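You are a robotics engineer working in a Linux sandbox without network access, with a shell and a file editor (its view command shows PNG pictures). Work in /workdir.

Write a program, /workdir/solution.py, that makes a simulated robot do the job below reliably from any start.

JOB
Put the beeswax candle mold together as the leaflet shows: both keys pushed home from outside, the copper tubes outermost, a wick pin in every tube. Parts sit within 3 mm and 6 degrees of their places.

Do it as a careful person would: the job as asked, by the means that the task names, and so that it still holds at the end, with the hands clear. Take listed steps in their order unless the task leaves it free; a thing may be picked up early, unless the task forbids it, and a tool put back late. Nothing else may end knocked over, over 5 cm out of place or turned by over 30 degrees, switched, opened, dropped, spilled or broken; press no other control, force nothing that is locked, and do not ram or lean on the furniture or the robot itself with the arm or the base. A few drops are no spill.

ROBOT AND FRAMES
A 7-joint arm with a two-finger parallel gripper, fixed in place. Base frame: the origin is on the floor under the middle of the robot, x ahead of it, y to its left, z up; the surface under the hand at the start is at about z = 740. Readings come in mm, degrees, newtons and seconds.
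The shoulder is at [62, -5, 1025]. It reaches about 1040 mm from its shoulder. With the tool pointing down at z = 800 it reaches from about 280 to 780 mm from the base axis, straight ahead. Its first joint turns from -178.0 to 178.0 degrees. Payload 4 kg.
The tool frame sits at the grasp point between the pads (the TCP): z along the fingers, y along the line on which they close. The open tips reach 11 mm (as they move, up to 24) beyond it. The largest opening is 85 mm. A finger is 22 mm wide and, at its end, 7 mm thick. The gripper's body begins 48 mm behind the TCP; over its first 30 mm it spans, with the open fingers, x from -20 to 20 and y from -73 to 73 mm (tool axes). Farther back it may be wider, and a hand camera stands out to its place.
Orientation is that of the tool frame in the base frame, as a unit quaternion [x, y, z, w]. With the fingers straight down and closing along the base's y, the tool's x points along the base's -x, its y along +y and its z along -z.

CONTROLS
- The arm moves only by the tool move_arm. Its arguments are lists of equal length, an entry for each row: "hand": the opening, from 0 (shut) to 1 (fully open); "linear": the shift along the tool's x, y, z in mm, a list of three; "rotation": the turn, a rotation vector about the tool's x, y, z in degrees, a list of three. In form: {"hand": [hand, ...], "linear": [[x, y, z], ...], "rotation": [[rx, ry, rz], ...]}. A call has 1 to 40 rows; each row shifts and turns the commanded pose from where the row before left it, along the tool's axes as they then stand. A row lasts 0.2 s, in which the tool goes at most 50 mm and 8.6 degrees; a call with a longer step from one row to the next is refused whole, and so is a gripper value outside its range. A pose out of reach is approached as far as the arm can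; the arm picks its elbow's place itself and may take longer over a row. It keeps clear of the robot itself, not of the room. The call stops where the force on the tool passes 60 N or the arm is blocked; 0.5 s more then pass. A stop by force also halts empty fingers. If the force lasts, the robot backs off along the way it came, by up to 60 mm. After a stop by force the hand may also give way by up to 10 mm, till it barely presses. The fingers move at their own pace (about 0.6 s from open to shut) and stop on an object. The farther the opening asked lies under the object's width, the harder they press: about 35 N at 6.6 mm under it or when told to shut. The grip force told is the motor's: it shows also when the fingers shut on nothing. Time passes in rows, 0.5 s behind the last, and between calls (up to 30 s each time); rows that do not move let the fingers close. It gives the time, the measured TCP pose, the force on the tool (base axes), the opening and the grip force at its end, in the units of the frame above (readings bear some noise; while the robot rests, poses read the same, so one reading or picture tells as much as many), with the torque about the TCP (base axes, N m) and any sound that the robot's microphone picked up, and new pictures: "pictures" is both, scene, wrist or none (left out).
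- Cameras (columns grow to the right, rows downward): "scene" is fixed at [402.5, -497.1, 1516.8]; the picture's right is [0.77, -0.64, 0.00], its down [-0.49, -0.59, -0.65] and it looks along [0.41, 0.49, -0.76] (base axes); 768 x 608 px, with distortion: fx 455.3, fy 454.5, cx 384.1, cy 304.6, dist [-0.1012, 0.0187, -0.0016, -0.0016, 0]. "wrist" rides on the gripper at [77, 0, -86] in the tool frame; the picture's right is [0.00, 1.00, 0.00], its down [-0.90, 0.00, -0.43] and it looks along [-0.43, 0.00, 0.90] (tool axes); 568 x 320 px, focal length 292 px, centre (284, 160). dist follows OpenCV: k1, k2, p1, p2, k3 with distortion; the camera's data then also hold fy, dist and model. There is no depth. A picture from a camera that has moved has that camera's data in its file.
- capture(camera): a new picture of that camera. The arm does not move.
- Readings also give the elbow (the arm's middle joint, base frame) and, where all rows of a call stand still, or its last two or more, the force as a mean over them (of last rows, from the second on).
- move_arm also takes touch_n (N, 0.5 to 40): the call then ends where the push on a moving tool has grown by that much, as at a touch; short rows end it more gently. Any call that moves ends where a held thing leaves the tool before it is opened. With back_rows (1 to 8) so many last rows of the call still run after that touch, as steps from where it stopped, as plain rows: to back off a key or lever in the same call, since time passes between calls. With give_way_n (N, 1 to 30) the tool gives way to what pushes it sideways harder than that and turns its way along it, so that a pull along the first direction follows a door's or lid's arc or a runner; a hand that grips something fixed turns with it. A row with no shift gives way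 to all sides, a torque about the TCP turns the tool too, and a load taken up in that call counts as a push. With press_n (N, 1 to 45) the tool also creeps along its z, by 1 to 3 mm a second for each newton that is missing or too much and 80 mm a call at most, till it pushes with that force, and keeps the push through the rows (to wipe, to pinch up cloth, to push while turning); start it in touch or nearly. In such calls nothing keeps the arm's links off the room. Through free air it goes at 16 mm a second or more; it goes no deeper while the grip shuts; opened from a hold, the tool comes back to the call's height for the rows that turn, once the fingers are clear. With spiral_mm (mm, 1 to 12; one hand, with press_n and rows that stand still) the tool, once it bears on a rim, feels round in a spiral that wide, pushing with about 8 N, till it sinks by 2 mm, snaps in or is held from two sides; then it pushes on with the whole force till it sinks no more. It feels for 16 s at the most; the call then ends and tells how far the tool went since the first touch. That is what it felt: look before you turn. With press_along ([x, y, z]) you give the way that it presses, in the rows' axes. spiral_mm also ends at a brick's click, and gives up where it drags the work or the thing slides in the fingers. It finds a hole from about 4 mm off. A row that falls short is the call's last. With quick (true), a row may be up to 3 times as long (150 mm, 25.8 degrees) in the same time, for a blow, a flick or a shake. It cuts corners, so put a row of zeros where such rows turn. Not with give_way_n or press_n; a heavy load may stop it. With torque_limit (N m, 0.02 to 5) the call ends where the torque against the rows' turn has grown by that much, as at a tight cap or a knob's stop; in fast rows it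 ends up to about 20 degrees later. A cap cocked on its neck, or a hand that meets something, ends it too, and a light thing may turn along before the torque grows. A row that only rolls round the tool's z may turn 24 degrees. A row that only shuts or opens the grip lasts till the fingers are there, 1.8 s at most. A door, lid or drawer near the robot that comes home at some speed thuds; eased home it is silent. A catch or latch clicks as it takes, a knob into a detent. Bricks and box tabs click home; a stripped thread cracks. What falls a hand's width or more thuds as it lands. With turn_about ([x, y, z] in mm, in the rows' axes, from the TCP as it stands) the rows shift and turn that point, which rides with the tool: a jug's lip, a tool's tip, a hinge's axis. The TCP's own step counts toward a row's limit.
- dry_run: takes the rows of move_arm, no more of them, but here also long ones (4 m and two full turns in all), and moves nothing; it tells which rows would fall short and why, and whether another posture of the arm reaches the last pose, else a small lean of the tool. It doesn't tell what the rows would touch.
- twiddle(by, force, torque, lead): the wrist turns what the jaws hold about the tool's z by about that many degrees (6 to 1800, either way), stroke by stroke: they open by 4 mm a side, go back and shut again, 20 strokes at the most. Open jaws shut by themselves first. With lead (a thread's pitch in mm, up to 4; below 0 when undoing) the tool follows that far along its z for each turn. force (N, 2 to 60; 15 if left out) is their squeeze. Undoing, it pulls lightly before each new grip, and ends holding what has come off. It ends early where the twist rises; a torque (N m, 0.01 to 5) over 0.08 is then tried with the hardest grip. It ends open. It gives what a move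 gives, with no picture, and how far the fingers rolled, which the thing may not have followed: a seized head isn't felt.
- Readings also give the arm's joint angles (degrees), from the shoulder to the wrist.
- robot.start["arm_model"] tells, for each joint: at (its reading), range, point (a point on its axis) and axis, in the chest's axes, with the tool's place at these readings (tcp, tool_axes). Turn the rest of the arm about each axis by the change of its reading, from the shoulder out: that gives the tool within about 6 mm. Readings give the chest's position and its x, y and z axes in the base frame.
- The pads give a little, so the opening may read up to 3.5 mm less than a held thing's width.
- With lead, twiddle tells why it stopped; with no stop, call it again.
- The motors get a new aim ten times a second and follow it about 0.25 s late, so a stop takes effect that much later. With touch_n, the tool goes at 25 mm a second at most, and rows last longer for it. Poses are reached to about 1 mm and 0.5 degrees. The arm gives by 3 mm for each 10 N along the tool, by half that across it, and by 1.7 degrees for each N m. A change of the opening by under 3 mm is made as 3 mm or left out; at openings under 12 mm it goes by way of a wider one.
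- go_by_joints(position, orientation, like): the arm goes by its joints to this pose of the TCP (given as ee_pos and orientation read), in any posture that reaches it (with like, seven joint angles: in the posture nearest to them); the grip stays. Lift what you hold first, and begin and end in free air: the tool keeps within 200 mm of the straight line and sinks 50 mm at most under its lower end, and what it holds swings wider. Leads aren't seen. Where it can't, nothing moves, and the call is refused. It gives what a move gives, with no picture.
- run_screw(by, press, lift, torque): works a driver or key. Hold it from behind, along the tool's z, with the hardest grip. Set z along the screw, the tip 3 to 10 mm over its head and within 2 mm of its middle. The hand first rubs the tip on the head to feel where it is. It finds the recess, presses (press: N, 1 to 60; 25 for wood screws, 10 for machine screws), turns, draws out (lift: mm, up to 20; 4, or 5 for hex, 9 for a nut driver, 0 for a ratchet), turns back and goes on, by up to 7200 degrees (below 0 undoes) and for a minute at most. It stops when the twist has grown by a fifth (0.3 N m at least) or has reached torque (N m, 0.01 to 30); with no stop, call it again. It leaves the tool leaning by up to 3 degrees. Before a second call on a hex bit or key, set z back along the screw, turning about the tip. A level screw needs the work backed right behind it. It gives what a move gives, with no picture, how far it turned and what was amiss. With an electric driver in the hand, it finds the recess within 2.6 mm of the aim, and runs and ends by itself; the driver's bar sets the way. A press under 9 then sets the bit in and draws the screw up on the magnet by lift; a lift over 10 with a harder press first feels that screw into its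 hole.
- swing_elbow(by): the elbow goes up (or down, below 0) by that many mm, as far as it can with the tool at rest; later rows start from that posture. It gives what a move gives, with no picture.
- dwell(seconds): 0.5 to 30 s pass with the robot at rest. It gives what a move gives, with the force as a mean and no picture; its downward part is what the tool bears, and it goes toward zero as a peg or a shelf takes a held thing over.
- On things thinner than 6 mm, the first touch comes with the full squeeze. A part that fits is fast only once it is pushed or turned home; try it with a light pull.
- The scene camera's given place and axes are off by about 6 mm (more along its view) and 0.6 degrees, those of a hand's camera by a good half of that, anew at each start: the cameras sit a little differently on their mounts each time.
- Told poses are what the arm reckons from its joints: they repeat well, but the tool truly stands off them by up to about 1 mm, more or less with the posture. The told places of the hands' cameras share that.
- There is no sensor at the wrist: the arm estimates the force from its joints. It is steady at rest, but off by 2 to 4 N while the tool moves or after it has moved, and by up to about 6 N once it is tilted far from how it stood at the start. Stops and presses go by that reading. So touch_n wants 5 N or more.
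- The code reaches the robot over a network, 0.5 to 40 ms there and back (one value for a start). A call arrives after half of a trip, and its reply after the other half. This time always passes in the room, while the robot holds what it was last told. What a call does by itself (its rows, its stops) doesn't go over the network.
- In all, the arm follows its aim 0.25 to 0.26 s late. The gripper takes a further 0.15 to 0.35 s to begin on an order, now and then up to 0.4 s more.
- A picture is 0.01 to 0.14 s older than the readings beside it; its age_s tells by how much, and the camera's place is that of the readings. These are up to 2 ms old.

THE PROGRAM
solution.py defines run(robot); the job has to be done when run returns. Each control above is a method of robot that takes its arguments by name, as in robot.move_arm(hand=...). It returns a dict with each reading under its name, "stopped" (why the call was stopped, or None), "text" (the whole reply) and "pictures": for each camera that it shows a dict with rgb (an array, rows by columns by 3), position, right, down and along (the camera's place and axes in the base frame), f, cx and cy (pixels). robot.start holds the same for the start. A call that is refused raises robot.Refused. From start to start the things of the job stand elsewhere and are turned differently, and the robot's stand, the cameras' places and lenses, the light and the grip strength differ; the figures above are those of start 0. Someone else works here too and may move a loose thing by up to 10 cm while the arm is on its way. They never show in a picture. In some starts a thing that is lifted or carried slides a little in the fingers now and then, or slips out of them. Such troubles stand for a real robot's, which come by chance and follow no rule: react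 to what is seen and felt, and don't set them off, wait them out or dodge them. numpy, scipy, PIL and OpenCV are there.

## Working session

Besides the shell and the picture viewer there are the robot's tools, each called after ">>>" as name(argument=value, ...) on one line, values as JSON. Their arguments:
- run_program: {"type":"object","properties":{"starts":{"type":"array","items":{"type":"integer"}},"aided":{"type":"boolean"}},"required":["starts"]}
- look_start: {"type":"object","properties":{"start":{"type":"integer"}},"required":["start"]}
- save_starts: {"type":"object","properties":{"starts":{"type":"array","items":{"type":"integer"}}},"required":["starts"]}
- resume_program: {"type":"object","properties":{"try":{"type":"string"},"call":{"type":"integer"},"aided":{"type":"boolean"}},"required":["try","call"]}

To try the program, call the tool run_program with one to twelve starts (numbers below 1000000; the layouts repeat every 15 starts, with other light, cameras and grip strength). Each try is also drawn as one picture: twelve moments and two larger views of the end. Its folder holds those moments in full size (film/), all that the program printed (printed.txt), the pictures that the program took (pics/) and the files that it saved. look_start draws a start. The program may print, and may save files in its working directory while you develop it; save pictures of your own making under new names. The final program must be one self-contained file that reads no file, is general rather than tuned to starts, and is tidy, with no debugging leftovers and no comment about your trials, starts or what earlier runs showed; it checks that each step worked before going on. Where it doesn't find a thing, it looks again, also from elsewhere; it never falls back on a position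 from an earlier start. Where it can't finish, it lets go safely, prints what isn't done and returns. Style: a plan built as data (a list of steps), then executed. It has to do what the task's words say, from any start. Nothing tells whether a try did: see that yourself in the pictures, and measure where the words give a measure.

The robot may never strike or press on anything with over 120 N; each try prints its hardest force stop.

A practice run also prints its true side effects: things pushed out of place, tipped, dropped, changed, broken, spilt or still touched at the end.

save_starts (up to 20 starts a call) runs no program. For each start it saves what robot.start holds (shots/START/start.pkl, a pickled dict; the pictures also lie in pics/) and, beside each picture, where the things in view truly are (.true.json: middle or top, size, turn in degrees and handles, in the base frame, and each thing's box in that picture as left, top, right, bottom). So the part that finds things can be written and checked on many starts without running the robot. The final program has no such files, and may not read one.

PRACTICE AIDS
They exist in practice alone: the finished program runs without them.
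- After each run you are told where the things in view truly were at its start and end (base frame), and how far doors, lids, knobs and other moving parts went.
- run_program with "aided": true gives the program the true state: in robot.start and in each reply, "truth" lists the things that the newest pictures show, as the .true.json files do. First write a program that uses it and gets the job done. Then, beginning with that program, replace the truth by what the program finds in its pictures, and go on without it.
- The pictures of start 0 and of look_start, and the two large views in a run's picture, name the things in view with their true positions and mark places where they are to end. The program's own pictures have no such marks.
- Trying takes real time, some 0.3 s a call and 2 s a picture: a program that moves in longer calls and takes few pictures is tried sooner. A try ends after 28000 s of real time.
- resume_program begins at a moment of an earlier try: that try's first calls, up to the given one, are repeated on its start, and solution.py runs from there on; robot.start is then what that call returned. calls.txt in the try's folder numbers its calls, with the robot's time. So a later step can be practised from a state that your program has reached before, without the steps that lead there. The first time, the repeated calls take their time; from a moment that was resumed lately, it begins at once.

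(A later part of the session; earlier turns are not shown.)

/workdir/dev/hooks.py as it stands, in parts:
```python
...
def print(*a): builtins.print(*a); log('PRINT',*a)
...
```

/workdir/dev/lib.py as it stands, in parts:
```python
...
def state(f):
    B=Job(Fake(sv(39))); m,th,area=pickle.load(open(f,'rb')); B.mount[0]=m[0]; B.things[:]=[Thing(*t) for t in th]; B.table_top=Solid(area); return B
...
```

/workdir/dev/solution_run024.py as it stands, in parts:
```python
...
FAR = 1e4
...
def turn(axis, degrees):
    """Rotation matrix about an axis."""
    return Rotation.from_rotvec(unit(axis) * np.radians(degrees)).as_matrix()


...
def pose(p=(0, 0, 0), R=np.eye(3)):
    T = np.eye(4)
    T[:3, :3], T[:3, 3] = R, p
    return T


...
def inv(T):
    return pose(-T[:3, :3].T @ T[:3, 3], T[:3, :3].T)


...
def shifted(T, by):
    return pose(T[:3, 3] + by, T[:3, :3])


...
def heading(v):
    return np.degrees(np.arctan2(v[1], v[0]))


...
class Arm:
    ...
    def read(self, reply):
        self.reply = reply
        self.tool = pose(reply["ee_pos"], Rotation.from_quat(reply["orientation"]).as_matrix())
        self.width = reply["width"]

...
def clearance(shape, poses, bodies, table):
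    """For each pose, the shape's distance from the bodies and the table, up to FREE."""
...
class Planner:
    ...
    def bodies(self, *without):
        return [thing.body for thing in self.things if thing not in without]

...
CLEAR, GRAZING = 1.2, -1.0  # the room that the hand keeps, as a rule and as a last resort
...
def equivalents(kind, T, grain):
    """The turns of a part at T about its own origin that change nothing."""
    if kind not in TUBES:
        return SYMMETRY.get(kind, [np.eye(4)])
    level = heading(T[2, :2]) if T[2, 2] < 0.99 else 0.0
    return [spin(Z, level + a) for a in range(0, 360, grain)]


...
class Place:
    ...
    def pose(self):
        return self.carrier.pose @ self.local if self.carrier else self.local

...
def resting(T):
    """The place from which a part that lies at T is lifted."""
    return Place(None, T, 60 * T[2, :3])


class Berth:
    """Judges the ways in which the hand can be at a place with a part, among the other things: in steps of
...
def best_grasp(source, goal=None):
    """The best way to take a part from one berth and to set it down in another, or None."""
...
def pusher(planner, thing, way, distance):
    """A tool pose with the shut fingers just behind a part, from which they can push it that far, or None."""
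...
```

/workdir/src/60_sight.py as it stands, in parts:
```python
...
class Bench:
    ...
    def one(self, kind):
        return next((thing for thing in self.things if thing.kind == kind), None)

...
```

View /workdir/v/a.png

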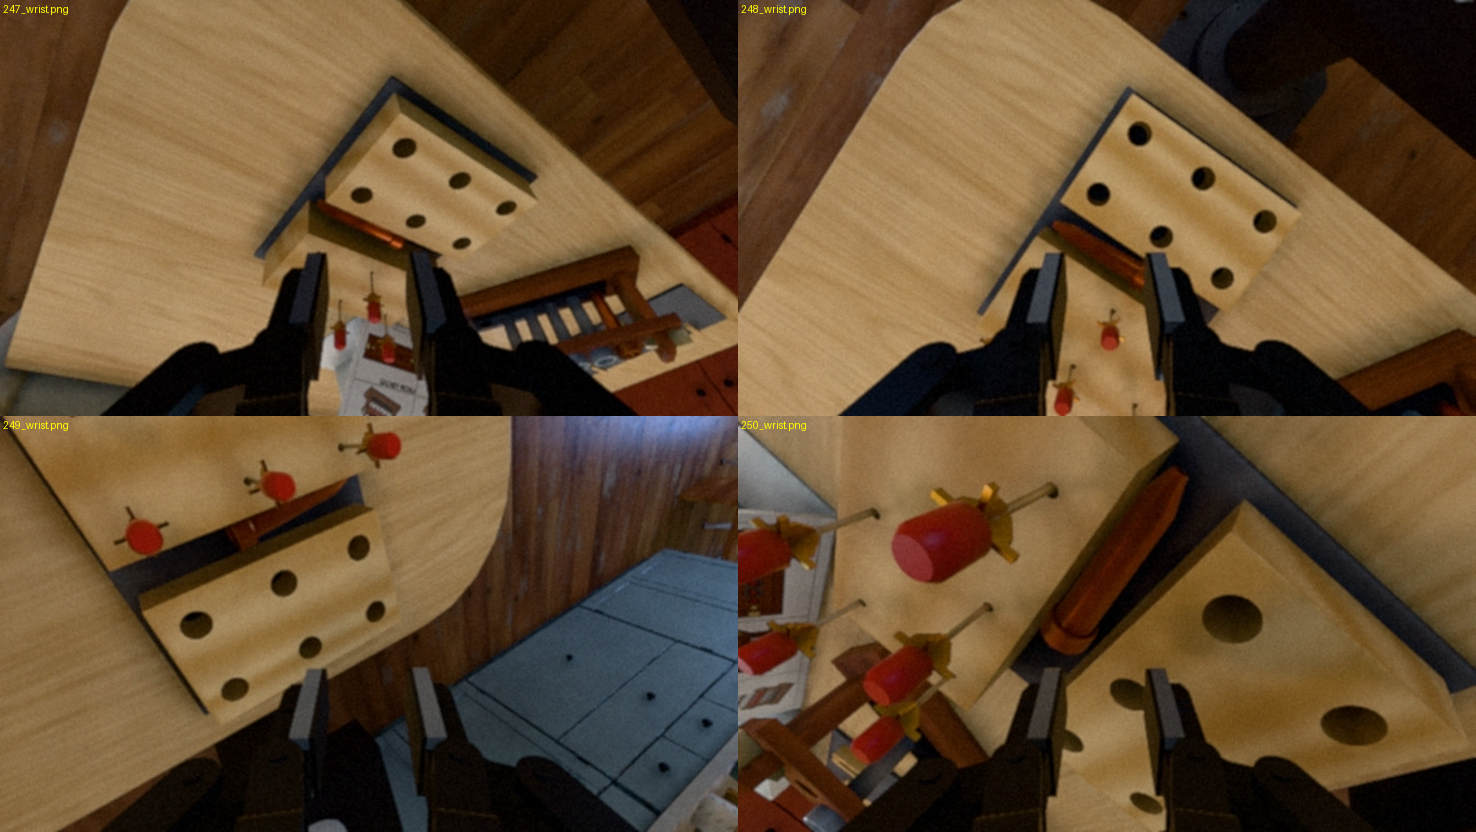

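```bash
cd /workdir && cat src/65_hand.py
```

```text
# ---------------------------------------------------------------- taking and setting down

TOUCH = 8.0
FINE = (6, 4, 3, 2, 1.5, 1.5)
SEEN = {"pin": 0.3, "strip": 0.35}
SHORTFALL = {"pin": 15}  # a pin that stops this much early is deep in its tube all the same
RETRY_OFFSETS = [(0, 0), (0, 0), (1.2, 0), (-1.2, 0), (0, 1.2), (0, -1.2)]  # across and along the pads' closing line
ROUND_OFFSETS = [(0, 0), (0, 0), (3, 0), (-3, 0), (6, 0), (-6, 0), (0, 2.5), (0, -2.5)]


def seen_enough(kind, score):
    return score > SEEN.get(kind, 0.45)


def column(centre, radius):
    return Solid(lathe((radius, 0), (radius, 2000)) + centre * (1, 1, 0))


class Hand(Bench):
    """Finds single parts again, takes them and sets them down."""

    def study(self, thing, views, starts, belief=stiffness(3, 5)):
        """How well the pictures bear out the thing near the best of these poses, and its pose there."""
        looks = self.looks(views, thing)
        fits = [fit_part(thing.kind, T, looks, belief, FINE) for T in starts]
        return max(((quality(thing.shape, T, looks), T) for T in fits), key=lambda pair: pair[0])

    def close_looks(self, thing, count=2, further=0, like=None):
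        marks, distance = apply(thing.pose, thing.shape.skin[0][:40]), max(190, 1.8 * thing.shape.radius) + further
        views, without = [], self.mold if thing.kind == "base" else [thing]
        for _ in range(count):
            views.append(self.look(marks, distance, without, like, views))
        return views

    def sighted(self, thing, views, radius, floors):
        """Whether the pictures show a loose part within a radius of where it was; notes its pose if so."""
        score, T = self.study(thing, views, [thing.pose])
        if score < 0.7 or apart(thing.kind, T, thing.pose) > 4:
            area = column(thing.pose[:3, 3], radius)
            hints = [T] + [U for U in self.haunts(thing.kind) if area.distance(U[:3, 3]) < 0]
            starts = [U for anywhere in (False, True)
                      for _, U in self.find(thing.kind, views, area, floors, 1, [thing], hints, anywhere)]
            twins = [other.pose for other in self.things if other.kind == thing.kind and other is not thing]
            fits = [self.study(thing, views, [U]) for U in (T, *starts)]
            score, T = max(((q * (not clash(thing.kind, U, twins)), U) for q, U in fits), key=lambda pair: pair[0])
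        if seen_enough(thing.kind, score):
            thing.pose = shifted(T, max(0, TABLE - thing.shape.lowest(T)) * Z)
        return seen_enough(thing.kind, score)

    def locate(self, thing):
        """Looks at a loose part from close by; if it has gone from there, looks round for it."""
        def close_by():
            return self.sighted(thing, self.close_looks(thing), 20, [thing.shape.lowest(thing.pose)])

        if not thing.astray and close_by():
            return
        carriers = [other for other in filter(None, map(self.one, CARRIERS)) if over(other, thing) and not thing.astray]
        thing.astray, views = False, self.close_looks(thing, 3, 170)
        if any(self.study(carrier, views, [carrier.pose], LEVEL)[0] < 0.45 for carrier in carriers):
            self.survey()
            raise Trouble(f"the {carriers[0].kind} was not where it had been")
        if not (self.sighted(thing, views, 170, FLOORS) and close_by()):
            self.things.remove(thing)
            self.missed.append(thing)
            raise Trouble(f"the {thing.kind} is not where it was")

    def check_mold(self, views):
        """Corrects the mold's place from these pictures; if it has gone from there, looks round for it."""
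        base = self.one("base")
        before = base.pose
        if self.fit_mold(views) > 0.4:
            return
        self.move_mold(before)
        if self.seek_mold(self.close_looks(base, 3, 130), column(before[:3, 3], 170)):
            self.fit_mold(self.close_looks(base))
        raise Trouble("the mold was not where it had been")

    def pick(self, thing, grasp):
        thing.pose = thing.pose @ grasp.take.twist
        tool = thing.pose @ inv(grasp.hold)
        self.arm.grip(grasp.take.opening)
        view = self.go(shifted(tool, APPROACH * backward(tool)))
        score, T = self.study(thing, [view], [thing.pose], stiffness((0.5, 0.5, 0.15), 0.5))
        if not seen_enough(thing.kind, 1.6 * score) or apart(thing.kind, T, thing.pose) > 4:
            raise Trouble(f"the {thing.kind} has moved")
        thing.pose, tool = T, T @ inv(grasp.hold)
        blocked = self.arm.move(tool, step=6, settle=1, touch_n=TOUCH)
        if not blocked:
            self.arm.grip(grasp.pinch.width - 10)
        if blocked or abs(self.arm.width - grasp.pinch.width + 1) > 4:
            thing.fumbles += (tool,)
            raise Trouble(f"the fingers did not {'get to' if blocked else 'close on'} the {thing.kind}")
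        self.held, self.pinch = thing, grasp.pinch
        self.hold = shifted(grasp.hold, (inv(self.arm.tool) @ tool)[:3, 3] * (1, 0, 1))
        self.lift()

    def lift(self):
        """Lifts the held part clear of what is round it; one at the table's edge is first brought over the table."""
        bodies = self.bodies(self.held)
        way = self.planner.way_inland(shifted(self.arm.aim, 12 * Z), self.arm.width, bodies, self.load, self.table_top)
        rises = np.array([shifted(way[-1], by * Z) for by in range(8, 110, 10)])
        free = clearance(self.held.shape, rises @ self.hold, bodies, TABLE) > 12
        lifted = self.planner.within_reach(rises[np.argmax(free) if free.any() else -1])
        self.arm.move(*way, lifted, step=12, settle=2, picture=True)
        self.check_hold(self.picture())

    def shove(self, thing, tool, shift):
        """Pushes a part along with the shut fingers."""
        way, slack = unit(shift), clearance(finger_shape(0), tool, [thing.body], -FAR)[0]
        self.arm.grip(0)
        self.go(shifted(tool, APPROACH * Z))
        if self.arm.move(tool, step=5, touch_n=TOUCH):
            tool = shifted(self.arm.tool, 2 * Z)
        self.arm.move(tool, shifted(tool, shift + slack * way), step=5, settle=1, touch_n=TOUCH)
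        thing.pose = shifted(thing.pose, way * max(0, (self.arm.tool - tool)[:3, 3] @ way - slack))
        self.arm.move(tool, shifted(tool, APPROACH * Z), step=12, picture=True)
        self.picture()

    def check_hold(self, view):
        """Measures how the part sits in the fingers; a slip is believed only where it fits clearly better.
        A pin's pitch is left alone, for its rod mirrors the things round it."""
        thing, pitches = self.held, self.held.kind != "pin"
        self.check_grip()
        pivot = view.tool @ pose(apply(self.hold, self.pinch.centre))
        member = (thing.shape, inv(pivot) @ view.tool @ self.hold, self.looks([view], thing))
        slips = np.array([shifted(pivot, -by * backward(view.tool)) @ spin(Y, a)
                          for by in range(0, 16, 3) for a in (range(-40, 41, 4) if pitches else [0])])
        likely = slips[np.argsort(-likeness(thing.shape, slips @ member[1], member[2]))[:3]]
        starts = [(pivot, (0.4, 0.15, 0.15), 0.8)] + [(T, (1, 0.3, 1), 3) for T in (pivot, *likely)]
        fixed = (not pitches) * stiffness((0.05, FAR, FAR), (FAR, 0.01, FAR), view.tool[:3, :3])
        fits = [fit(T, [member], fixed + stiffness(shift, (0.2, pitch, 0.2), view.tool[:3, :3]), FINE)
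                for T, shift, pitch in starts]
        moves = np.array([difference(T, pivot) for T in fits]) * (1, 1, 1, 20, 20, 20)
        fits = [T @ member[1] for T in fits]
        scores = [quality(thing.shape, T, member[2]) - min(0.14, 0.03 * np.linalg.norm(move))
                  for T, move in zip(fits, moves)]
        thing.pose = fits[np.argmax(scores)]
        self.hold = inv(view.tool) @ thing.pose

    def check_rod(self):
        """Measures the held pin's pitch from where its rod is seen to end against the bare table."""
        spot = self.planner.free_spots(self.held, self.table_top)[0]
        shift = spot + 40 * Z - apply(self.arm.aim @ self.hold, ROD_TIP)
        view = self.go(self.planner.within_reach(shifted(self.arm.aim, shift)))
        pivot = pose(apply(self.hold, KNOB))
        holds = [pivot @ spin(Y, a) @ inv(pivot) @ self.hold for a in sorted(np.arange(-45, 45, 0.5), key=abs)]
        knob, *tips = view.project(apply(view.tool, [pivot[:3, 3]] + [apply(hold, ROD_TIP) for hold in holds]))[0]
        way = 1 if tips[0][1] > knob[1] + 30 else -1
        end = view.ridge_end(knob + (0, 38 * way), way)
        self.hold = holds[np.argmin(np.abs(np.clip(np.round(tips)[:, 1], 0, view.size[1] - 1) - end))]

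    def check_grip(self):
        if self.held and self.arm.width < self.pinch.width - 6:
            thing, self.held = self.held, None
            thing.pose, thing.astray = pose((*(self.arm.tool @ self.hold)[:2, 3], TABLE + 20)), True
            raise Trouble(f"the {thing.kind} slipped out of the fingers")

    def dock_at(self, place):
        return Berth(self.planner, self.held, place, 5, 0.2).dock(inv(self.hold), self.pinch.width)

    def put(self, place):
        """Sets the held part in its place under a force guard, trying again a little aside if it meets a rim."""
        dock, in_mold = self.dock_at(place), place.carrier is self.one("base")

        def goal(share):
            short = unit(place.way) * dock.early
            return shifted(place.pose @ dock.twist @ inv(self.hold), short + share * (place.way - short))

        fresh = in_mold and self.held.shape.radius > 90
        if fresh:
            self.check_mold(self.close_looks(place.carrier, 1, like=goal(1)))
        elif place.carrier and not in_mold:
            place.carrier.pose = self.study(place.carrier, self.close_looks(place.carrier), [place.carrier.pose], LEVEL)[1]
        view = self.go(goal(1))
        for across, along in ROUND_OFFSETS if self.held.kind in ROUND else RETRY_OFFSETS:
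            for _ in range(3):
                self.check_grip()
                if self.held.kind != "pin":  # too thin to be made out against the mold
                    self.check_hold(view)
                if not self.check_carrier(place.carrier, view) and not fresh:
                    self.check_mold(self.close_looks(place.carrier))
                    fresh = True
                error = difference(goal(1), self.arm.tool)
                if np.linalg.norm(error[:3]) + 100 * np.linalg.norm(error[3:]) < 3:
                    break
                dock = self.dock_at(place)
                if not dock:
                    raise Trouble(f"the {self.held.kind} has turned in the fingers")
                view = self.go(goal(1))
            inward = -unit(place.way)
            sideways = unit(np.cross(self.arm.aim[:3, 1], inward))
            aside = across * sideways + along * np.cross(inward, sideways)
            self.arm.move(shifted(goal(0.8), aside), shifted(goal(0), aside + inward), step=6, settle=1, touch_n=TOUCH)
            self.check_grip()
            short = (goal(0) - self.arm.tool)[:3, 3] @ inward
            if short + dock.early < place.early + (SHORTFALL.get(self.held.kind, 2.5) if place.carrier else 8):
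                return self.release(dock.opening, place.pose @ dock.twist)
            self.arm.move(shifted(self.arm.aim, -inward * (np.linalg.norm(place.way) - dock.early - short)),
                          step=10, settle=2, picture=True)
            view = self.picture()
            if self.held.kind == "pin":
                self.check_rod()
                view = self.view
        raise Trouble(f"the {self.held.kind} does not go in")

    def check_carrier(self, carrier, view):
        """Corrects the place of the mold or the rack from the picture taken just above it.
        False if the picture shows too little of the mold for that."""
        belief = stiffness((0.5, 0.5, 0.1), (0.05, 0.05, 0.2))
        if carrier is self.one("base"):
            before = carrier.pose
            if self.fit_mold([view], (4, 3, 2, 1.5, 1.5), belief=belief) < 0.3:
                self.move_mold(before)
                return False
        elif carrier:
            carrier.pose = self.study(carrier, [view], [carrier.pose], belief)[1]
        return True

    def release(self, opening, T):
        self.held.pose, self.held = T, None
        self.arm.grip(opening)
        self.back_off()

    def back_off(self):
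        self.arm.move(shifted(self.arm.aim, APPROACH * backward(self.arm.aim)), step=12, picture=True)
        self.picture()
```

```bash
cd /workdir && cat src/50_plan.py; cat src/70_job.py
```

```text
# ---------------------------------------------------------------- planning

FREE = 25.0
BRINK, INLAND = 65.0, 100.0  # distances from the table's outline


def clearance(shape, poses, bodies, table):
    """For each pose, the shape's distance from the bodies and the table, up to FREE."""
    poses = np.float32(poses).reshape(-1, 4, 4)
    points = poses[:, :3, :3] @ shape.cloud.T + poses[:, :3, 3:]
    lows, highs = points.min(2), points.max(2)
    gaps = np.minimum(lows[:, 2] - table, FREE)
    for other, T in bodies:
        corners = apply(T, other.corners)
        low, high = corners.min(0) - FREE, corners.max(0) + FREE
        for k in np.flatnonzero(((lows < high) & (highs > low)).all(1)):
            near = points[k].T[((points[k].T > low) & (points[k].T < high)).all(1)]
            gaps[k] = other.distance(apply(inv(T), near)).min(initial=gaps[k])
    return gaps


class Planner:
    """Finds poses and ways for the hand among the things on the table."""

    def __init__(self, kinematics, things, table):
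        self.kinematics, self.things, self.table = kinematics, things, table

    def bodies(self, *without):
        return [thing.body for thing in self.things if thing not in without]

    def gap(self, poses, width, bodies, load=None):
        """For each tool pose, the room round the hand and its load (a shape and its pose in the hand)."""
        gaps = [clearance(finger_shape(round(width)), poses, bodies, self.table),
                clearance(WRIST, poses, bodies, self.table) - 5]
        if load:
            gaps.append(clearance(load[0], np.array(poses) @ load[1], bodies, self.table))
        return np.min(gaps, axis=0)

    def within_reach(self, T):
        """The pose, or else the nearest one in reach that lies level with it toward or away from the robot."""
        outward = unit((T[:3, 3] - self.kinematics.shoulder) * (1, 1, 0))
        tries = (shifted(T, outward * sign * by) for by in range(0, 200, 10) for sign in (-1, 1))
        return next((U for U in tries if self.kinematics.room(U) > 0), T)

    def route(self, A, B, width, bodies, load=None):
        """The waypoints of the lowest clear way from A to B."""
        def raised(T, height):
            return self.within_reach(shifted(T, (height - T[2, 3]) * Z)) if height > T[2, 3] + 1 else T

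        middle, yaw = (A[:3, 3] + B[:3, 3]) / 2, (self.kinematics.yaw(A) + self.kinematics.yaw(B)) / 2
        hub = pose(np.r_[500 * unit(middle[:2]), 1060], pointing(-Z, yaw))
        heights = np.arange(min(A[2, 3], B[2, 3]), max(A[2, 3], B[2, 3], 1100) + 30, 30)
        ways = [[raised(A, h), raised(B, h), B] for h in heights]
        ways += [[raised(A, h), hub, raised(B, h), B] for h in heights[::2]]
        gaps = self.gap([A, B], width, bodies, load)
        if gaps[1] < -4:
            raise Trouble("no room for the hand where it is to go")
        needed, leeway = min(15, gaps.min() - 1.5), min(12, *self.kinematics.room(np.array([A, B]))) - 6
        best = (-np.inf, None)
        for way_points in ways:
            poses = [T for a, b in zip([A] + way_points, way_points) for T in self.kinematics.line(a, b, 16)]
            far = np.array([min(np.linalg.norm((T - end)[:3, 3]) for end in (A, B)) for T in poses])
            spare = min((self.kinematics.room(np.array(poses)).min() - leeway) / 4,
                        (self.gap(poses, width, bodies, load) - np.minimum(needed + far / 4, 18)).min())
            if spare >= 0:
                return way_points
            best = max(best, (spare, way_points), key=lambda pair: pair[0])
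        if best[0] < -10:
            raise Trouble("no clear way for the hand")
        return best[1]

    def way_inland(self, start, width, bodies, load, table_top):
        """Level waypoints from `start` on that take a load from the table's edge to well over the table, if any do."""
        def inside(T):
            return -table_top.distance((T @ load[1])[:3, 3])

        ways, tried = {(0, 0, 0): [start]}, set()
        needed = np.clip(self.gap([start], width, bodies, load)[0] - 0.5, 2, 4)
        fringe = {(0, 0, 0): 0} if inside(start) < BRINK else {}
        while fringe and len(tried) < 3000:
            here = max(fringe, key=fringe.get)
            del fringe[here]
            if inside(ways[here][-1]) > INLAND:
                return ways[here]
            for cell in set(itertools.product(*[(i - 1, i, i + 1) for i in here])) - tried:
                tried.add(cell)
                T = pose(start[:3, 3] + (10 * cell[0], 10 * cell[1], 0), turn(Z, 3 * cell[2]) @ start[:3, :3])
                if (inside(T) > inside(start) - 3 and self.kinematics.room(T) > 0
                        and self.gap([T], width, bodies, load)[0] > needed):
                    ways[cell], fringe[cell] = ways[here] + [T], inside(T) - len(ways[here]) - abs(cell[2])
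        return [start]

    def roominess(self, thing, table_top, points):
        """How good these points are for a part to lie at: well in reach, and far from the other things and the edge."""
        taken = KDTree(np.vstack([apply(T, shape.cloud)[:, :2] for shape, T in self.bodies(thing)]))
        room = np.minimum(taken.query(points[:, :2])[0], -table_top.distance(points) - 25)
        off = np.abs(np.linalg.norm(points[:, :2], axis=1) - 530)
        return np.minimum(room, thing.shape.radius + 50) - off / 6 - np.maximum(0, off - 200) / 2

    def free_spots(self, thing, table_top):
        """The roomiest points on the table, best first."""
        points = grid((300, -500), (760, 700), 20).reshape(-1, 3) + self.table * Z
        merit = self.roominess(thing, table_top, points)
        spots = []
        for point in points[np.argsort(-merit)]:
            if len(spots) < 3 and all(np.linalg.norm(point - spot) > 90 for spot in spots):
                spots.append(point)
        return spots

    def viewpoint(self, points, distance, like, view, bodies, screens, load=None, seen_from=(), side=None):
        """A tool pose near `like` and clear of the bodies, whose camera shows the points well past the screens, and
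        from elsewhere than those eyes did. `view` is any picture taken with the hand as it is now; `side` is a wished
        direction toward the camera."""
        centre, camera = points.mean(0), inv(view.tool) @ view.camera
        cover = view.cover([], load)
        sight = camera[:3, :3] @ unit([0, -0.14, 1])
        directions = [Z] + [turn(Z, a) @ turn(Y, lean) @ Z for lean in (18, 36) for a in range(0, 360, 45)]
        options = []
        for direction in directions:
            eye = centre + distance * direction
            open_to = np.ones(len(points), bool)
            for shape, T in screens:
                if np.linalg.norm(np.cross(T[:3, 3] - centre, direction)) < shape.radius + np.ptp(points, axis=0).max():
                    for solid in shape.solids:
                        open_to &= ~solid.hides(apply(inv(T), points), apply(inv(T), eye))
            cost = sum(max(0, 40 - angle(direction, other - centre)) / 40 for other in seen_from)
            cost += 0 if side is None else angle(direction, side) / 25
            for yaw in heading(like[:3, 0]) + np.arange(0, 360, 30):
                R = pointing(-Z, yaw)
                R = align(R @ sight, -direction) @ R
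                T = pose(eye - R @ camera[:3, 3], R)
                room = self.kinematics.room(T)
                if angle(R[:, 2], -Z) < 52 and room > 10:
                    shown = (view.seen(apply(view.tool @ inv(T), points), cover)[0] & open_to).mean()
                    turning = abs(self.kinematics.yaw(T) - self.kinematics.yaw(like)) + angle(R[:, 2], like[:3, 2])
                    options.append((cost - 3 * shown + turning / 250 + max(0, 28 - room) / 25, T))
        for _, T in sorted(options, key=lambda option: option[0]):
            if self.gap([T], view.width, bodies, load)[0] > 17:
                return T
        if distance > 450:
            raise Trouble("no place to look from")
        return self.viewpoint(points, distance + 50, like, view, bodies, screens, load, seen_from, side)


# ---------------------------------------------------------------- the job

@dataclass(eq=False)
class Step:
    """A stage of the leaflet, within which the order is free, and the method of Job that does the step. For a part
    also its kind, its pose relative to the base, where it enters (in its own axes) and how early it may be let go."""
    stage: int
    name: str
    action: str
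    kind: str = None
    local: np.ndarray = None
    entry: np.ndarray = None
    early: float = 0.0


PLAN = [
    Step(1, "survey of the table", "explore"),
    Step(2, "sealing strip", "assemble", "strip", pose((0, 0, 12)), 20 * Z, 3),
    *[Step(3, f"end {i + 1}", "assemble", "end", pose((x, 0, 61.5)), 28 * Z, 6) for i, x in enumerate((-END_X, END_X))],
    Step(4, "top", "assemble", "top", pose((0, 0, 93.5)), 50 * Z, 4),
    *[Step(5, f"key {i + 1}", "assemble", "key", spin(Z, a) @ pose((END_X + 5, 0, 110.7)), 32 * X + 1.5 * Z, 8)
      for i, a in enumerate((180, 0))],
    Step(5, "check of the keys", "inspect"),
    *[Step(6, f"tube {i + 1}", "assemble", "copper" if i in (0, 5) else "pewter", pose((x, 0, 60.5)), 104 * Z, 9)
      for i, x in enumerate(TUBE_X)],
    *[Step(7, f"wick pin {i + 1}", "assemble", "pin", pose((x, 0, 82.5)), 97 * Z, 6) for i, x in enumerate(TUBE_X)],
    Step(7, "last check", "inspect"),
]

ROUNDS = 4
ATTEMPTS = 10
KEY_SPAN = (-12.0, 24.0)  # from the tenon's inner face to the back of a key that is home
PARK_STANCES = {"key": STANCES["key"], "end": [turn(Y, 90)], "pewter": [turn(Y, 86.5)], "copper": [turn(Y, 86.5)],
                "pin": [STANCES["pin"][1]], "strip": [UPRIGHT, turn(X, 40), turn(X, -40)]}
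PARK_YAWS = (180, 135, 225, 90, 270, 45, 315, 0)


class Job(Hand):
    """Decides what to do next for a step, until its part is seen to sit in its place."""

    def __init__(self, robot):
        super().__init__(robot)
        self.done, self.misses = {}, Counter()

    def place_of(self, step):
        return Place(self.one("base"), step.local, step.entry, step.early)

    def haunts(self, kind):
        return super().haunts(kind) + [self.place_of(step).pose for step in self.left(PLAN) if step.kind == kind]

    def berth(self, thing, place=None, grain=15, least=CLEAR):
        return Berth(self.planner, thing, place or resting(thing.pose), grain, least)

    def choose(self, kind, place):
        """The handiest of the loose parts of a kind, or None."""
        def loose():
            return [thing for thing in self.things if thing.kind == kind and thing.place is None]

        if not loose() and len(self.missed) < 3:
            self.survey()
        if not loose():
            return None
        things = sorted(loose(), key=lambda thing: (angle(thing.pose[:3, 2], Z) // 10, np.linalg.norm(thing.pose[:2, 3])))
        near = (thing for thing in things if apart(kind, thing.pose, place.pose) < 25)
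        direct = (thing for thing in things if best_grasp(self.berth(thing), self.berth(thing, place)))
        return next(itertools.chain(near, direct, (thing for thing in things if best_grasp(self.berth(thing))), things))

    def stopovers(self, thing):
        """Places where a part can be set down for a new grip: its homes, then free spots on the table."""
        bodies = self.bodies(thing)
        for home in self.homes(thing.kind) if thing.kind != "pin" else []:
            if clearance(thing.shape, home.pose, self.bodies(thing, home.carrier), -FAR)[0] > 3:
                yield home
        for spot in self.planner.free_spots(thing, self.table_top):
            for stance, yaw in itertools.product(PARK_STANCES.get(thing.kind, [UPRIGHT]), PARK_YAWS):
                R = turn(Z, heading(spot) + yaw) @ stance
                T = pose(spot - thing.shape.lowest(pose(R=R)) * Z, R)
                on_table = self.table_top.distance(apply(T, thing.shape.corners)).max() < -15
                if on_table and clearance(thing.shape, T, bodies, -FAR)[0] > 10:
                    yield Place(None, T, 20 * R[2], 2)

    def plan(self, thing, place, grains=(15, 5), least=CLEAR):
        """A grasp that takes the part to its place, or else to a stopover from which it gets there, or None.
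        A pin may also stop over in its own tube, turned askew."""
        askew = [replace(place, local=place.local @ spin(Z, a)) for a in (45, 25, -25) if thing.kind == "pin"]
        onward, fallback = [self.berth(thing, goal) for goal in (place, *askew)], None
        for grain in grains:
            source = self.berth(thing, None, grain, least)
            if not best_grasp(source):
                continue
            direct = best_grasp(source, self.berth(thing, place, grain))
            if direct:
                return direct
            for stopover in itertools.chain(askew, self.stopovers(thing)):
                if apart(thing.kind, stopover.pose, thing.pose) < 20:
                    continue
                first = best_grasp(source, self.berth(thing, stopover, grain))
                there = self.berth(thing, resting(stopover.pose))
                if first and any(best_grasp(there, goal) for goal in onward):
                    return first
                fallback = fallback or first
        return fallback

    def set_aside(self):
        """Puts the held part down wherever that is safe."""
        stopover = next((place for place in self.stopovers(self.held) if self.dock_at(place)), None)
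        try:
            if stopover:
                return self.put(stopover)
        except Trouble:
            self.check_grip()
        spot = self.planner.free_spots(self.held, self.table_top)[0]
        T = self.arm.aim @ self.hold
        shift = (spot - T[:3, 3]) * (1, 1, 0) + max(0, TABLE + TALLEST - self.held.shape.lowest(T)) * Z
        self.go(self.planner.within_reach(shifted(self.arm.aim, shift)))
        drop = TABLE - 5 - self.held.shape.lowest(self.arm.aim @ self.hold)
        self.arm.move(shifted(self.arm.aim, drop * Z), step=6, touch_n=TOUCH)
        self.held.astray = True
        self.release(self.arm.width + 14, self.arm.tool @ self.hold)

    def in_slot(self, thing, place):
        """Whether the part is a key whose shank has entered its tenon."""
        return thing.kind == "key" and thing.shape.distance(apply(inv(thing.pose) @ place.pose, (0, 0, -4.5))) < 0

    def push_home(self, key, place):
        """Drives a key in with one finger behind its head and the other behind the tenon."""
        span, room = np.ptp(KEY_SPAN), self.arm.kinematics.room
        for lean in (0, 2, 4, 6):
            z = leaning(heading(place.pose[:3, 3]), lean)
            point = apply(place.pose, (np.mean(KEY_SPAN), 0, 3.5 + 0.3 * lean)) - tip_reach(span) * z
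            astride = max((pose(point, pointing(z, heading(place.way) + yaw)) for yaw in (90, -90)), key=room)
            if room(shifted(astride, 30 * Z)) > 0:
                break
        self.arm.grip(span + 20)
        view = self.go(shifted(astride, 30 * Z))
        starts = [place.pose @ pose(out * X) for out in range(0, 24, 4)]
        score, T = self.study(key, [view], starts, stiffness((3, 3, 0.3), 2))
        if not seen_enough(key.kind, 1.3 * score):
            raise Trouble("the key is not to be seen in its slot")
        out = max(0, (inv(place.pose) @ T)[0, 3])
        tool = shifted(astride, out / 2 * unit(place.way))
        self.arm.opening = span + out + 17
        self.arm.move(shifted(tool, 30 * Z), settle=2)
        if self.arm.move(tool, step=6, settle=1, touch_n=TOUCH):
            raise Trouble("the fingers met something on their way to the key")
        self.arm.grip(span - 10)
        if abs(self.arm.width - span) > 2:
            raise Trouble("the key did not go home")
        key.pose = place.pose
        self.arm.grip(span + 20)
        self.back_off()

    def sits(self, thing, place, views):
        """Whether the pictures show a part in its place; it then belongs to the mold.
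        The first checks of a part ask for more than the job does."""
        goal = min((place.pose @ twist for twist in equivalents(thing.kind, place.pose, 15)),
                   key=lambda T: angle(T[:3, 0], thing.pose[:3, 0]))
        strict = self.misses[thing] < 3
        score, thing.pose = self.study(thing, views, [shifted(goal, unit(place.way) * by) for by in (0, 5, 11)])
        if strict and thing.kind == "pin":
            thing.pose = thing.pose @ spin(Z, cross_turn(thing.pose, self.looks(views, thing)))
        error, limit = difference(thing.pose, goal), 2.4 if strict else 3.0
        tilt = angle(thing.pose[:3, 2], goal[:3, 2]) if thing.kind in TUBES else np.degrees(np.linalg.norm(error[3:]))
        thing.place = None
        if seen_enough(thing.kind, score) and np.linalg.norm(error[:3] / (1, 1, 1.5)) < limit and tilt < 2 * limit:
            thing.place, thing.pose = inv(place.carrier.pose) @ goal, goal
        self.misses[thing] += thing.place is None
        return thing.place is not None

    def seated(self, thing, place):
        """Looks at a part that is about at its place, having pushed it home if it is a key."""
        if self.in_slot(thing, place):
            self.push_home(thing, place)
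        if apart(thing.kind, thing.pose, place.pose) > 5:
            return False
        views = self.close_looks(thing)
        self.check_mold(views)
        return self.sits(thing, place, views)

    def advance(self, thing, place):
        """Takes a part to its place, or else to where it is easier to take. False if there is no way to."""
        grasp = self.plan(thing, place)
        push = None if grasp else best_push(self.planner, thing, self.table_top)
        if push:
            self.shove(thing, *push)
            return True
        grasp = grasp or self.plan(thing, place, (5,), GRAZING)
        if grasp:
            self.pick(thing, grasp)
            self.deliver(place, grasp.place)
        return bool(grasp)

    def deliver(self, *places):
        place = next((place for place in places if self.dock_at(place)), None)
        if place:
            self.put(place)
        else:
            self.set_aside()

    def assemble(self, step):
        """Brings a part to its place. After a trouble it tries the place once more, and then a new grip."""
        place, thing, troubles = self.place_of(step), None, 0
        self.missed.clear()
        if self.held:
            self.set_aside()
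        for _ in range(ATTEMPTS):
            try:
                if self.held and troubles % 2:
                    self.deliver(place)
                elif self.held:
                    self.set_aside()
                else:
                    if troubles == 4:
                        troubles += 1
                        self.survey()
                    thing = thing if thing in self.things else self.choose(step.kind, place)
                    if not thing:
                        print(f"{step.name}: no {step.kind} is in sight")
                        break
                    self.locate(thing)
                    if not self.in_slot(thing, place) and not self.advance(thing, place):
                        print(f"{step.name}: the {step.kind} cannot be grasped where it is")
                        break
                if self.seated(thing, place):
                    self.done[step] = thing
                    break
            except Trouble as trouble:
                print(f"{step.name}: {trouble}")
                troubles += 1
                self.recover()

    def recover(self):
        try:
            self.check_grip()
        except Trouble as trouble:
            print(trouble)
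        if not self.held:
            self.arm.grip(max(self.arm.opening, self.arm.width + 10))
        self.back_off()

    def explore(self, step):
        self.survey()
        self.done[step] = None

    def inspect(self, check):
        """Looks the mold over, and reopens the steps whose keys or pins are not seen in place even from close by.
        A pin in its place vouches for the tube under it."""
        earlier = PLAN[:PLAN.index(check)]
        if self.left(earlier):
            return
        views = self.look_round(self.one("top"), 260)
        self.check_mold(views)
        for step in earlier:
            if step.kind in ("key", "pin"):
                thing, place = self.done[step], self.place_of(step)
                if not (self.sits(thing, place, views) or self.sits(thing, place, self.close_looks(thing))):
                    print(f"{step.name}: not in its place any more")
                    del self.done[step]
        if not self.left(earlier):
            self.done[check] = None

    def left(self, steps):
        return [step for step in steps if step not in self.done]

    def execute(self, plan):
        """Works through the stages, going over the open steps a few times; stops at a stage that stays unfinished."""
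        for stage in sorted({step.stage for step in plan}):
            due = [step for step in plan if step.stage <= stage]
            for step in ROUNDS * due:
                try:
                    if step not in self.done:
                        getattr(self, step.action)(step)
                except (Trouble, ValueError) as trouble:
                    print(f"{step.name}: {trouble}")
            if self.left(due):
                return

    def withdraw(self):
        """Lets go of whatever is held and lifts the hand clear."""
        try:
            if self.held:
                self.set_aside()
            self.rise()
        except Trouble as trouble:
            print(trouble)


def run(robot):
    job = Job(robot)
    job.execute(PLAN)
    job.withdraw()
    left = [step.name for step in job.left(PLAN)]
    print("Not done: " + ", ".join(left) if left else "The mold is assembled.")
```

```bash
cd /workdir && cat > dev/t49.py <<'E'
exec(open('/workdir/dev/lib.py').read())
B=state('runs/031_start2029/s217_tube6.pkl'); P=B.planner
th=[t for t in B.things if t.kind=='copper' and t.place is None][0]; rack=B.one('rack')
L=inv(rack.pose)@th.pose; print('local',L[:3,3],L[:3,2],'rack',rack.pose[:3,3],heading(rack.pose[:3,0]))
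print('clear',clearance(th.shape,[th.pose,shifted(th.pose,2*Z)],P.bodies(th),-FAR))
thing,planner,table_top=th,P,B.table_top
T = thing.pose @ equivalents(thing.kind, thing.pose, 15)[0]
for name,along in (('own',heading(T[:3,2])),('rack',heading(rack.pose[:3,1]))):
  for slant in (0,180):
    way=turn(Z,along+slant)@X
    for distance in (20,30,45,70,100,140,180):
        path = [shifted(T, by * way + 2 * Z) for by in range(10, distance + 1, 5)]
        t=time.time(); tool=pusher(P,th,way,distance); t1=time.time()-t
        g=best_grasp(Berth(planner, thing, resting(shifted(T, distance * way)), least=CLEAR + 1))
        print(name,way,distance,'clear',clearance(thing.shape, path, planner.bodies(thing), -FAR).min().round(1),'edge',table_top.distance(path[-1][:3, 3]).round(),'pusher',None if tool is None else (tool[:3,2],tool[:3,1]),'grasp',g and (g.pinch.centre,round(g.cost,1)),round(t1,1),round(time.time()-t-t1,1),flush=True)
E
python dev/t49.py
```

```text
local [  7.77 -34.99  20.11] [-0.06  1.    0.07] rack [483.64 -74.47 740.1 ] 1.901663923363314
clear [0.22 0.57]
own [-0.1  1.   0. ] 20 clear 1.1 edge -199.0 pusher None grasp None 4.2 6.3
own [-0.1  1.   0. ] 30 clear 1.1 edge -198.0 pusher None grasp None 4.2 5.6
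own [-0.1  1.   0. ] 45 clear 1.1 edge -197.0 pusher None grasp None 4.1 5.6
own [-0.1  1.   0. ] 70 clear 0.8 edge -195.0 pusher None grasp None 4.1 5.4
own [-0.1  1.   0. ] 100 clear 0.4 edge -192.0 pusher None grasp ((0, 0, 47), np.float64(0.5)) 4.1 0.3
own [-0.1  1.   0. ] 140 clear 0.4 edge -189.0 pusher None grasp ((0, 0, 47), np.float64(0.5)) 4.4 0.2
own [-0.1  1.   0. ] 180 clear 0.4 edge -186.0 pusher None grasp ((0, 0, 47), np.float64(0.6)) 4.3 0.2
own [ 0.1 -1.   0. ] 20 clear -0.7 edge -202.0 pusher None grasp None 3.0 5.8
own [ 0.1 -1.   0. ] 30 clear -1.3 edge -203.0 pusher None grasp None 2.8 5.7
own [ 0.1 -1.   0. ] 45 clear -2.3 edge -204.0 pusher None grasp ((0, 0, -26), np.float64(4.5)) 2.9 4.0
own [ 0.1 -1.   0. ] 70 clear -3.8 edge -206.0 pusher None grasp ((0, 0, -26), np.float64(1.4)) 2.9 0.8
own [ 0.1 -1.   0. ] 100 clear -5.4 edge -176.0 pusher None grasp ((0, 0, 0), np.float64(1.2)) 2.9 0.7
own [ 0.1 -1.   0. ] 140 clear -5.4 edge -136.0 pusher None grasp ((0, 0, 47), np.float64(0.2)) 2.7 0.1
own [ 0.1 -1.   0. ] 180 clear -5.4 edge -97.0 pusher None grasp ((0, 0, 47), np.float64(0.1)) 2.6 0.1
rack [-0.03  1.    0.  ] 20 clear 0.5 edge -200.0 pusher (array([ 0.27,  0.06, -0.96]), array([-0.04,  1.  ,  0.05])) grasp None 1.4 6.0
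rack [-0.03  1.    0.  ] 30 clear 0.5 edge -200.0 pusher (array([ 0.27,  0.06, -0.96]), array([-0.04,  1.  ,  0.05])) grasp None 1.4 6.0
rack [-0.03  1.    0.  ] 45 clear 0.5 edge -200.0 pusher (array([ 0.27,  0.06, -0.96]), array([-0.04,  1.  ,  0.05])) grasp None 1.5 6.1
rack [-0.03  1.    0.  ] 70 clear 0.5 edge -199.0 pusher (array([ 0.23,  0.15, -0.96]), array([-0.05,  0.99,  0.14])) grasp None 1.4 5.6
rack [-0.03  1.    0.  ] 100 clear 0.5 edge -199.0 pusher (array([ 0.23,  0.15, -0.96]), array([-0.05,  0.99,  0.14])) grasp ((0, 0, 47), np.float64(0.5)) 1.5 0.2
rack [-0.03  1.    0.  ] 140 clear 0.5 edge -198.0 pusher (array([ 0.23,  0.15, -0.96]), array([-0.05,  0.99,  0.14])) grasp ((0, 0, 47), np.float64(0.6)) 1.5 0.2
rack [-0.03  1.    0.  ] 180 clear 0.5 edge -197.0 pusher (array([ 0.28, -0.31, -0.91]), array([ 0.01,  0.95, -0.32])) grasp ((0, 0, 47), np.float64(0.6)) 2.4 0.2
rack [ 0.03 -1.    0.  ] 20 clear 0.5 edge -201.0 pusher (array([ 0.23,  0.15, -0.96]), array([ 0.05, -0.99, -0.14])) grasp None 0.8 5.8
rack [ 0.03 -1.    0.  ] 30 clear 0.5 edge -201.0 pusher (array([ 0.23,  0.15, -0.96]), array([ 0.05, -0.99, -0.14])) grasp None 0.9 5.8
rack [ 0.03 -1.    0.  ] 45 clear 0.5 edge -201.0 pusher (array([ 0.23,  0.15, -0.96]), array([ 0.05, -0.99, -0.14])) grasp ((0, 0, -26), np.float64(3.9)) 0.8 3.4
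rack [ 0.03 -1.    0.  ] 70 clear 0.5 edge -202.0 pusher (array([ 0.23,  0.15, -0.96]), array([ 0.05, -0.99, -0.14])) grasp ((0, 0, -26), np.float64(1.4)) 0.8 0.8
rack [ 0.03 -1.    0.  ] 100 clear 0.5 edge -176.0 pusher (array([ 0.23,  0.15, -0.96]), array([ 0.05, -0.99, -0.14])) grasp ((0, 0, 0), np.float64(1.2)) 0.8 0.7
rack [ 0.03 -1.    0.  ] 140 clear 0.5 edge -136.0 pusher (array([ 0.23,  0.15, -0.96]), array([ 0.05, -0.99, -0.14])) grasp ((0, 0, 47), np.float64(0.2)) 0.8 0.1
rack [ 0.03 -1.    0.  ] 180 clear 0.5 edge -96.0 pusher (array([ 0.23,  0.15, -0.96]), array([ 0.05, -0.99, -0.14])) grasp ((0, 0, 47), np.float64(0.1)) 0.7 0.1
```

```bash
cd /workdir && cat dev/stress.py; tail -30 dev/stress.txt; grep -n "fingers did not" -B12 -A3 runs/031_start2037/log.txt | cut -c1-200 | head -90
```

```text
# ---- dev stress: lets chosen parts fall half way to their place
_DROPS={k:int(n) for k,n in (w.split(':') for w in open('/workdir/dev/stress.txt').read().split())}; _SEEN=Counter(); _deliver=Job.deliver
def _dropping(self,*places):
    k=self.held.kind; _SEEN[k]+=1
    if _DROPS.get(k)==_SEEN[k]:
        place=next((p for p in places if self.dock_at(p)),None)
        if place:
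            B=shifted(place.pose@self.dock_at(place).twist@inv(self.hold),place.way); A=self.arm.aim
            wp=self.planner.route(A,B,self.arm.width,self.bodies(self.held),self.load)
            P=[T for a,b in zip([A]+wp,wp) for T in self.arm.kinematics.line(a,b,30)]
            u=np.random.default_rng(int(abs(A[0,3]*100))).uniform(.3,.8)
            self.arm.follow(P[:max(1,int(u*len(P)))]); log('STRESS DROP',k,self.arm.tool[:3,3]); w=self.arm.opening
            self.arm.grip(w+22); self.arm.grip(w); self.check_grip()
    return _deliver(self,*places)
Job.deliver=_dropping
pin:2
246-[257  738 1104 121]   hold [-0.2  0.2 -0. ] [-0.1 -0.2  0. ] w 28.4
247-[257  738 1104 121]   mold 0.67 [-0.2 -0.1  0. ] [ 0.  0. -0.]
248-[263  753 1126 121]   mold 0.82 [ 0.2 -0.   0. ] [0.  0.  0.1]
249-[263  753 1126 121]   study pewter 0.74 [ 0.7 -0.   1.1] [ 0.1 -0.2  0. ]
250-[263  753 1126 121] SEATED pewter
251-[263  753 1126 121] ===== tube 5
252-[265  762 1138 125]   study pewter 0.85 [-1.2  0.1  0.3] [-2.5 -0.9  0. ]
253-[265  762 1138 125] locate pewter [ 755.1 -306.8  752.6] up [-52. -85.   9.] moved 4.3
254-[265  762 1143 130] pick pewter cost 2.9 at (0, 0, -26) w19.2 tilt 16 open 39 room 41 to None [480.  180.  751.7]
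255-[266  768 1149 130]   grip err [ 0.1 -0.1  0.1] [ 0.  -0.1 -0.1] F [ 0.4  0.2 -0.1]
256-[267  771 1152 130]   study pewter 0.52 [-0.4 -0.4  0. ] [ 0.2 -0.1 -0.2]
257-[269  775 1156 130]   grip err [0. 0. 0.] [0. 0. 0.] F [-0.9 -0.2  5.2]
258:[269  775 1156 130] PRINT tube 5: the fingers did not close on the pewter
259-[273  785 1167 131]   study pewter 0.31 [ 0.9 -0.5 -0.4] [-0.1  0.2  1. ]
260-[273  785 1168 131]   study pewter 0.33 [ 1.4 -1.  -1.2] [0.9 0.3 2.3]
261-[273  785 1168 131]   study pewter 0.8 [ 4.8 -3.2 -1.2] [ -85.5 -147.9   12.1]
262-[273  785 1168 131]   study pewter 0.8 [ 4.8 -3.2 -1.2] [ -85.5 -147.9   12.1]
263-[273  785 1168 131] locate pewter [ 759.5 -310.3  751.9] up [-48. -88.   5.] moved 8.9
264-[273  785 1176 138] pick pewter cost 3.4 at (0, 0, 0) w20.4 tilt 15 open 27 room 40 to None [480.  180.  751.7]
265-[275  795 1185 138]   study pewter 0.71 [-0.1 -0.3 -0. ] [ 0.3 -0.1  0.3]
266-[277  799 1189 138]   grip err [0. 0. 0.] [0. 0. 0.] F [-2.   0.1  4.1]
267:[277  799 1189 138] PRINT tube 5: the fingers did not close on the pewter
268-[281  810 1200 138]   study pewter 0.32 [1.1 0.3 0.1] [ 0.2  0.6 -0.2]
269-[281  810 1201 139]   study pewter 0.36 [ 2.6 -0.3 -0.3] [-1.5  0.7 -1.7]
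270-[281  810 1201 139]   study pewter 0.7 [ 4.2 -1.5 -0.5] [0.4 4.1 0.5]
271-[281  810 1201 139]   study pewter 0.7 [ 4.2 -1.5 -0.5] [0.4 4.1 0.5]
272-[281  810 1201 139] locate pewter [ 763.6 -312.1  752.2] up [-46. -88.   8.] moved 5.5
273-[281  810 1208 145] pick pewter cost 2.7 at (0, 0, -26) w19.2 tilt 16 open 39 room 36 to None [480.  180.  751.7]
274-[283  823 1218 145]   study pewter 0.61 [-0.1 -0.  -0. ] [ 0.2 -0.1  0.1]
275-[285  827 1223 145]   grip err [0. 0. 0.] [0. 0. 0.] F [ 0.  -0.2  6.8]
276:[285  827 1223 145] PRINT tube 5: the fingers did not close on the pewter
277-[289  837 1234 146]   study pewter 0.69 [-0.3 -0.6 -0.7] [ 0.6  0.9 -1.1]
278-[289  837 1235 147]   study pewter 0.69 [-0.4 -0.6 -0.7] [ 0.9  1.3 -1.2]
279-[289  837 1235 147]   study pewter 0.69 [-0.4 -0.7 -0.7] [ 1.5  2.1 -1.2]
```

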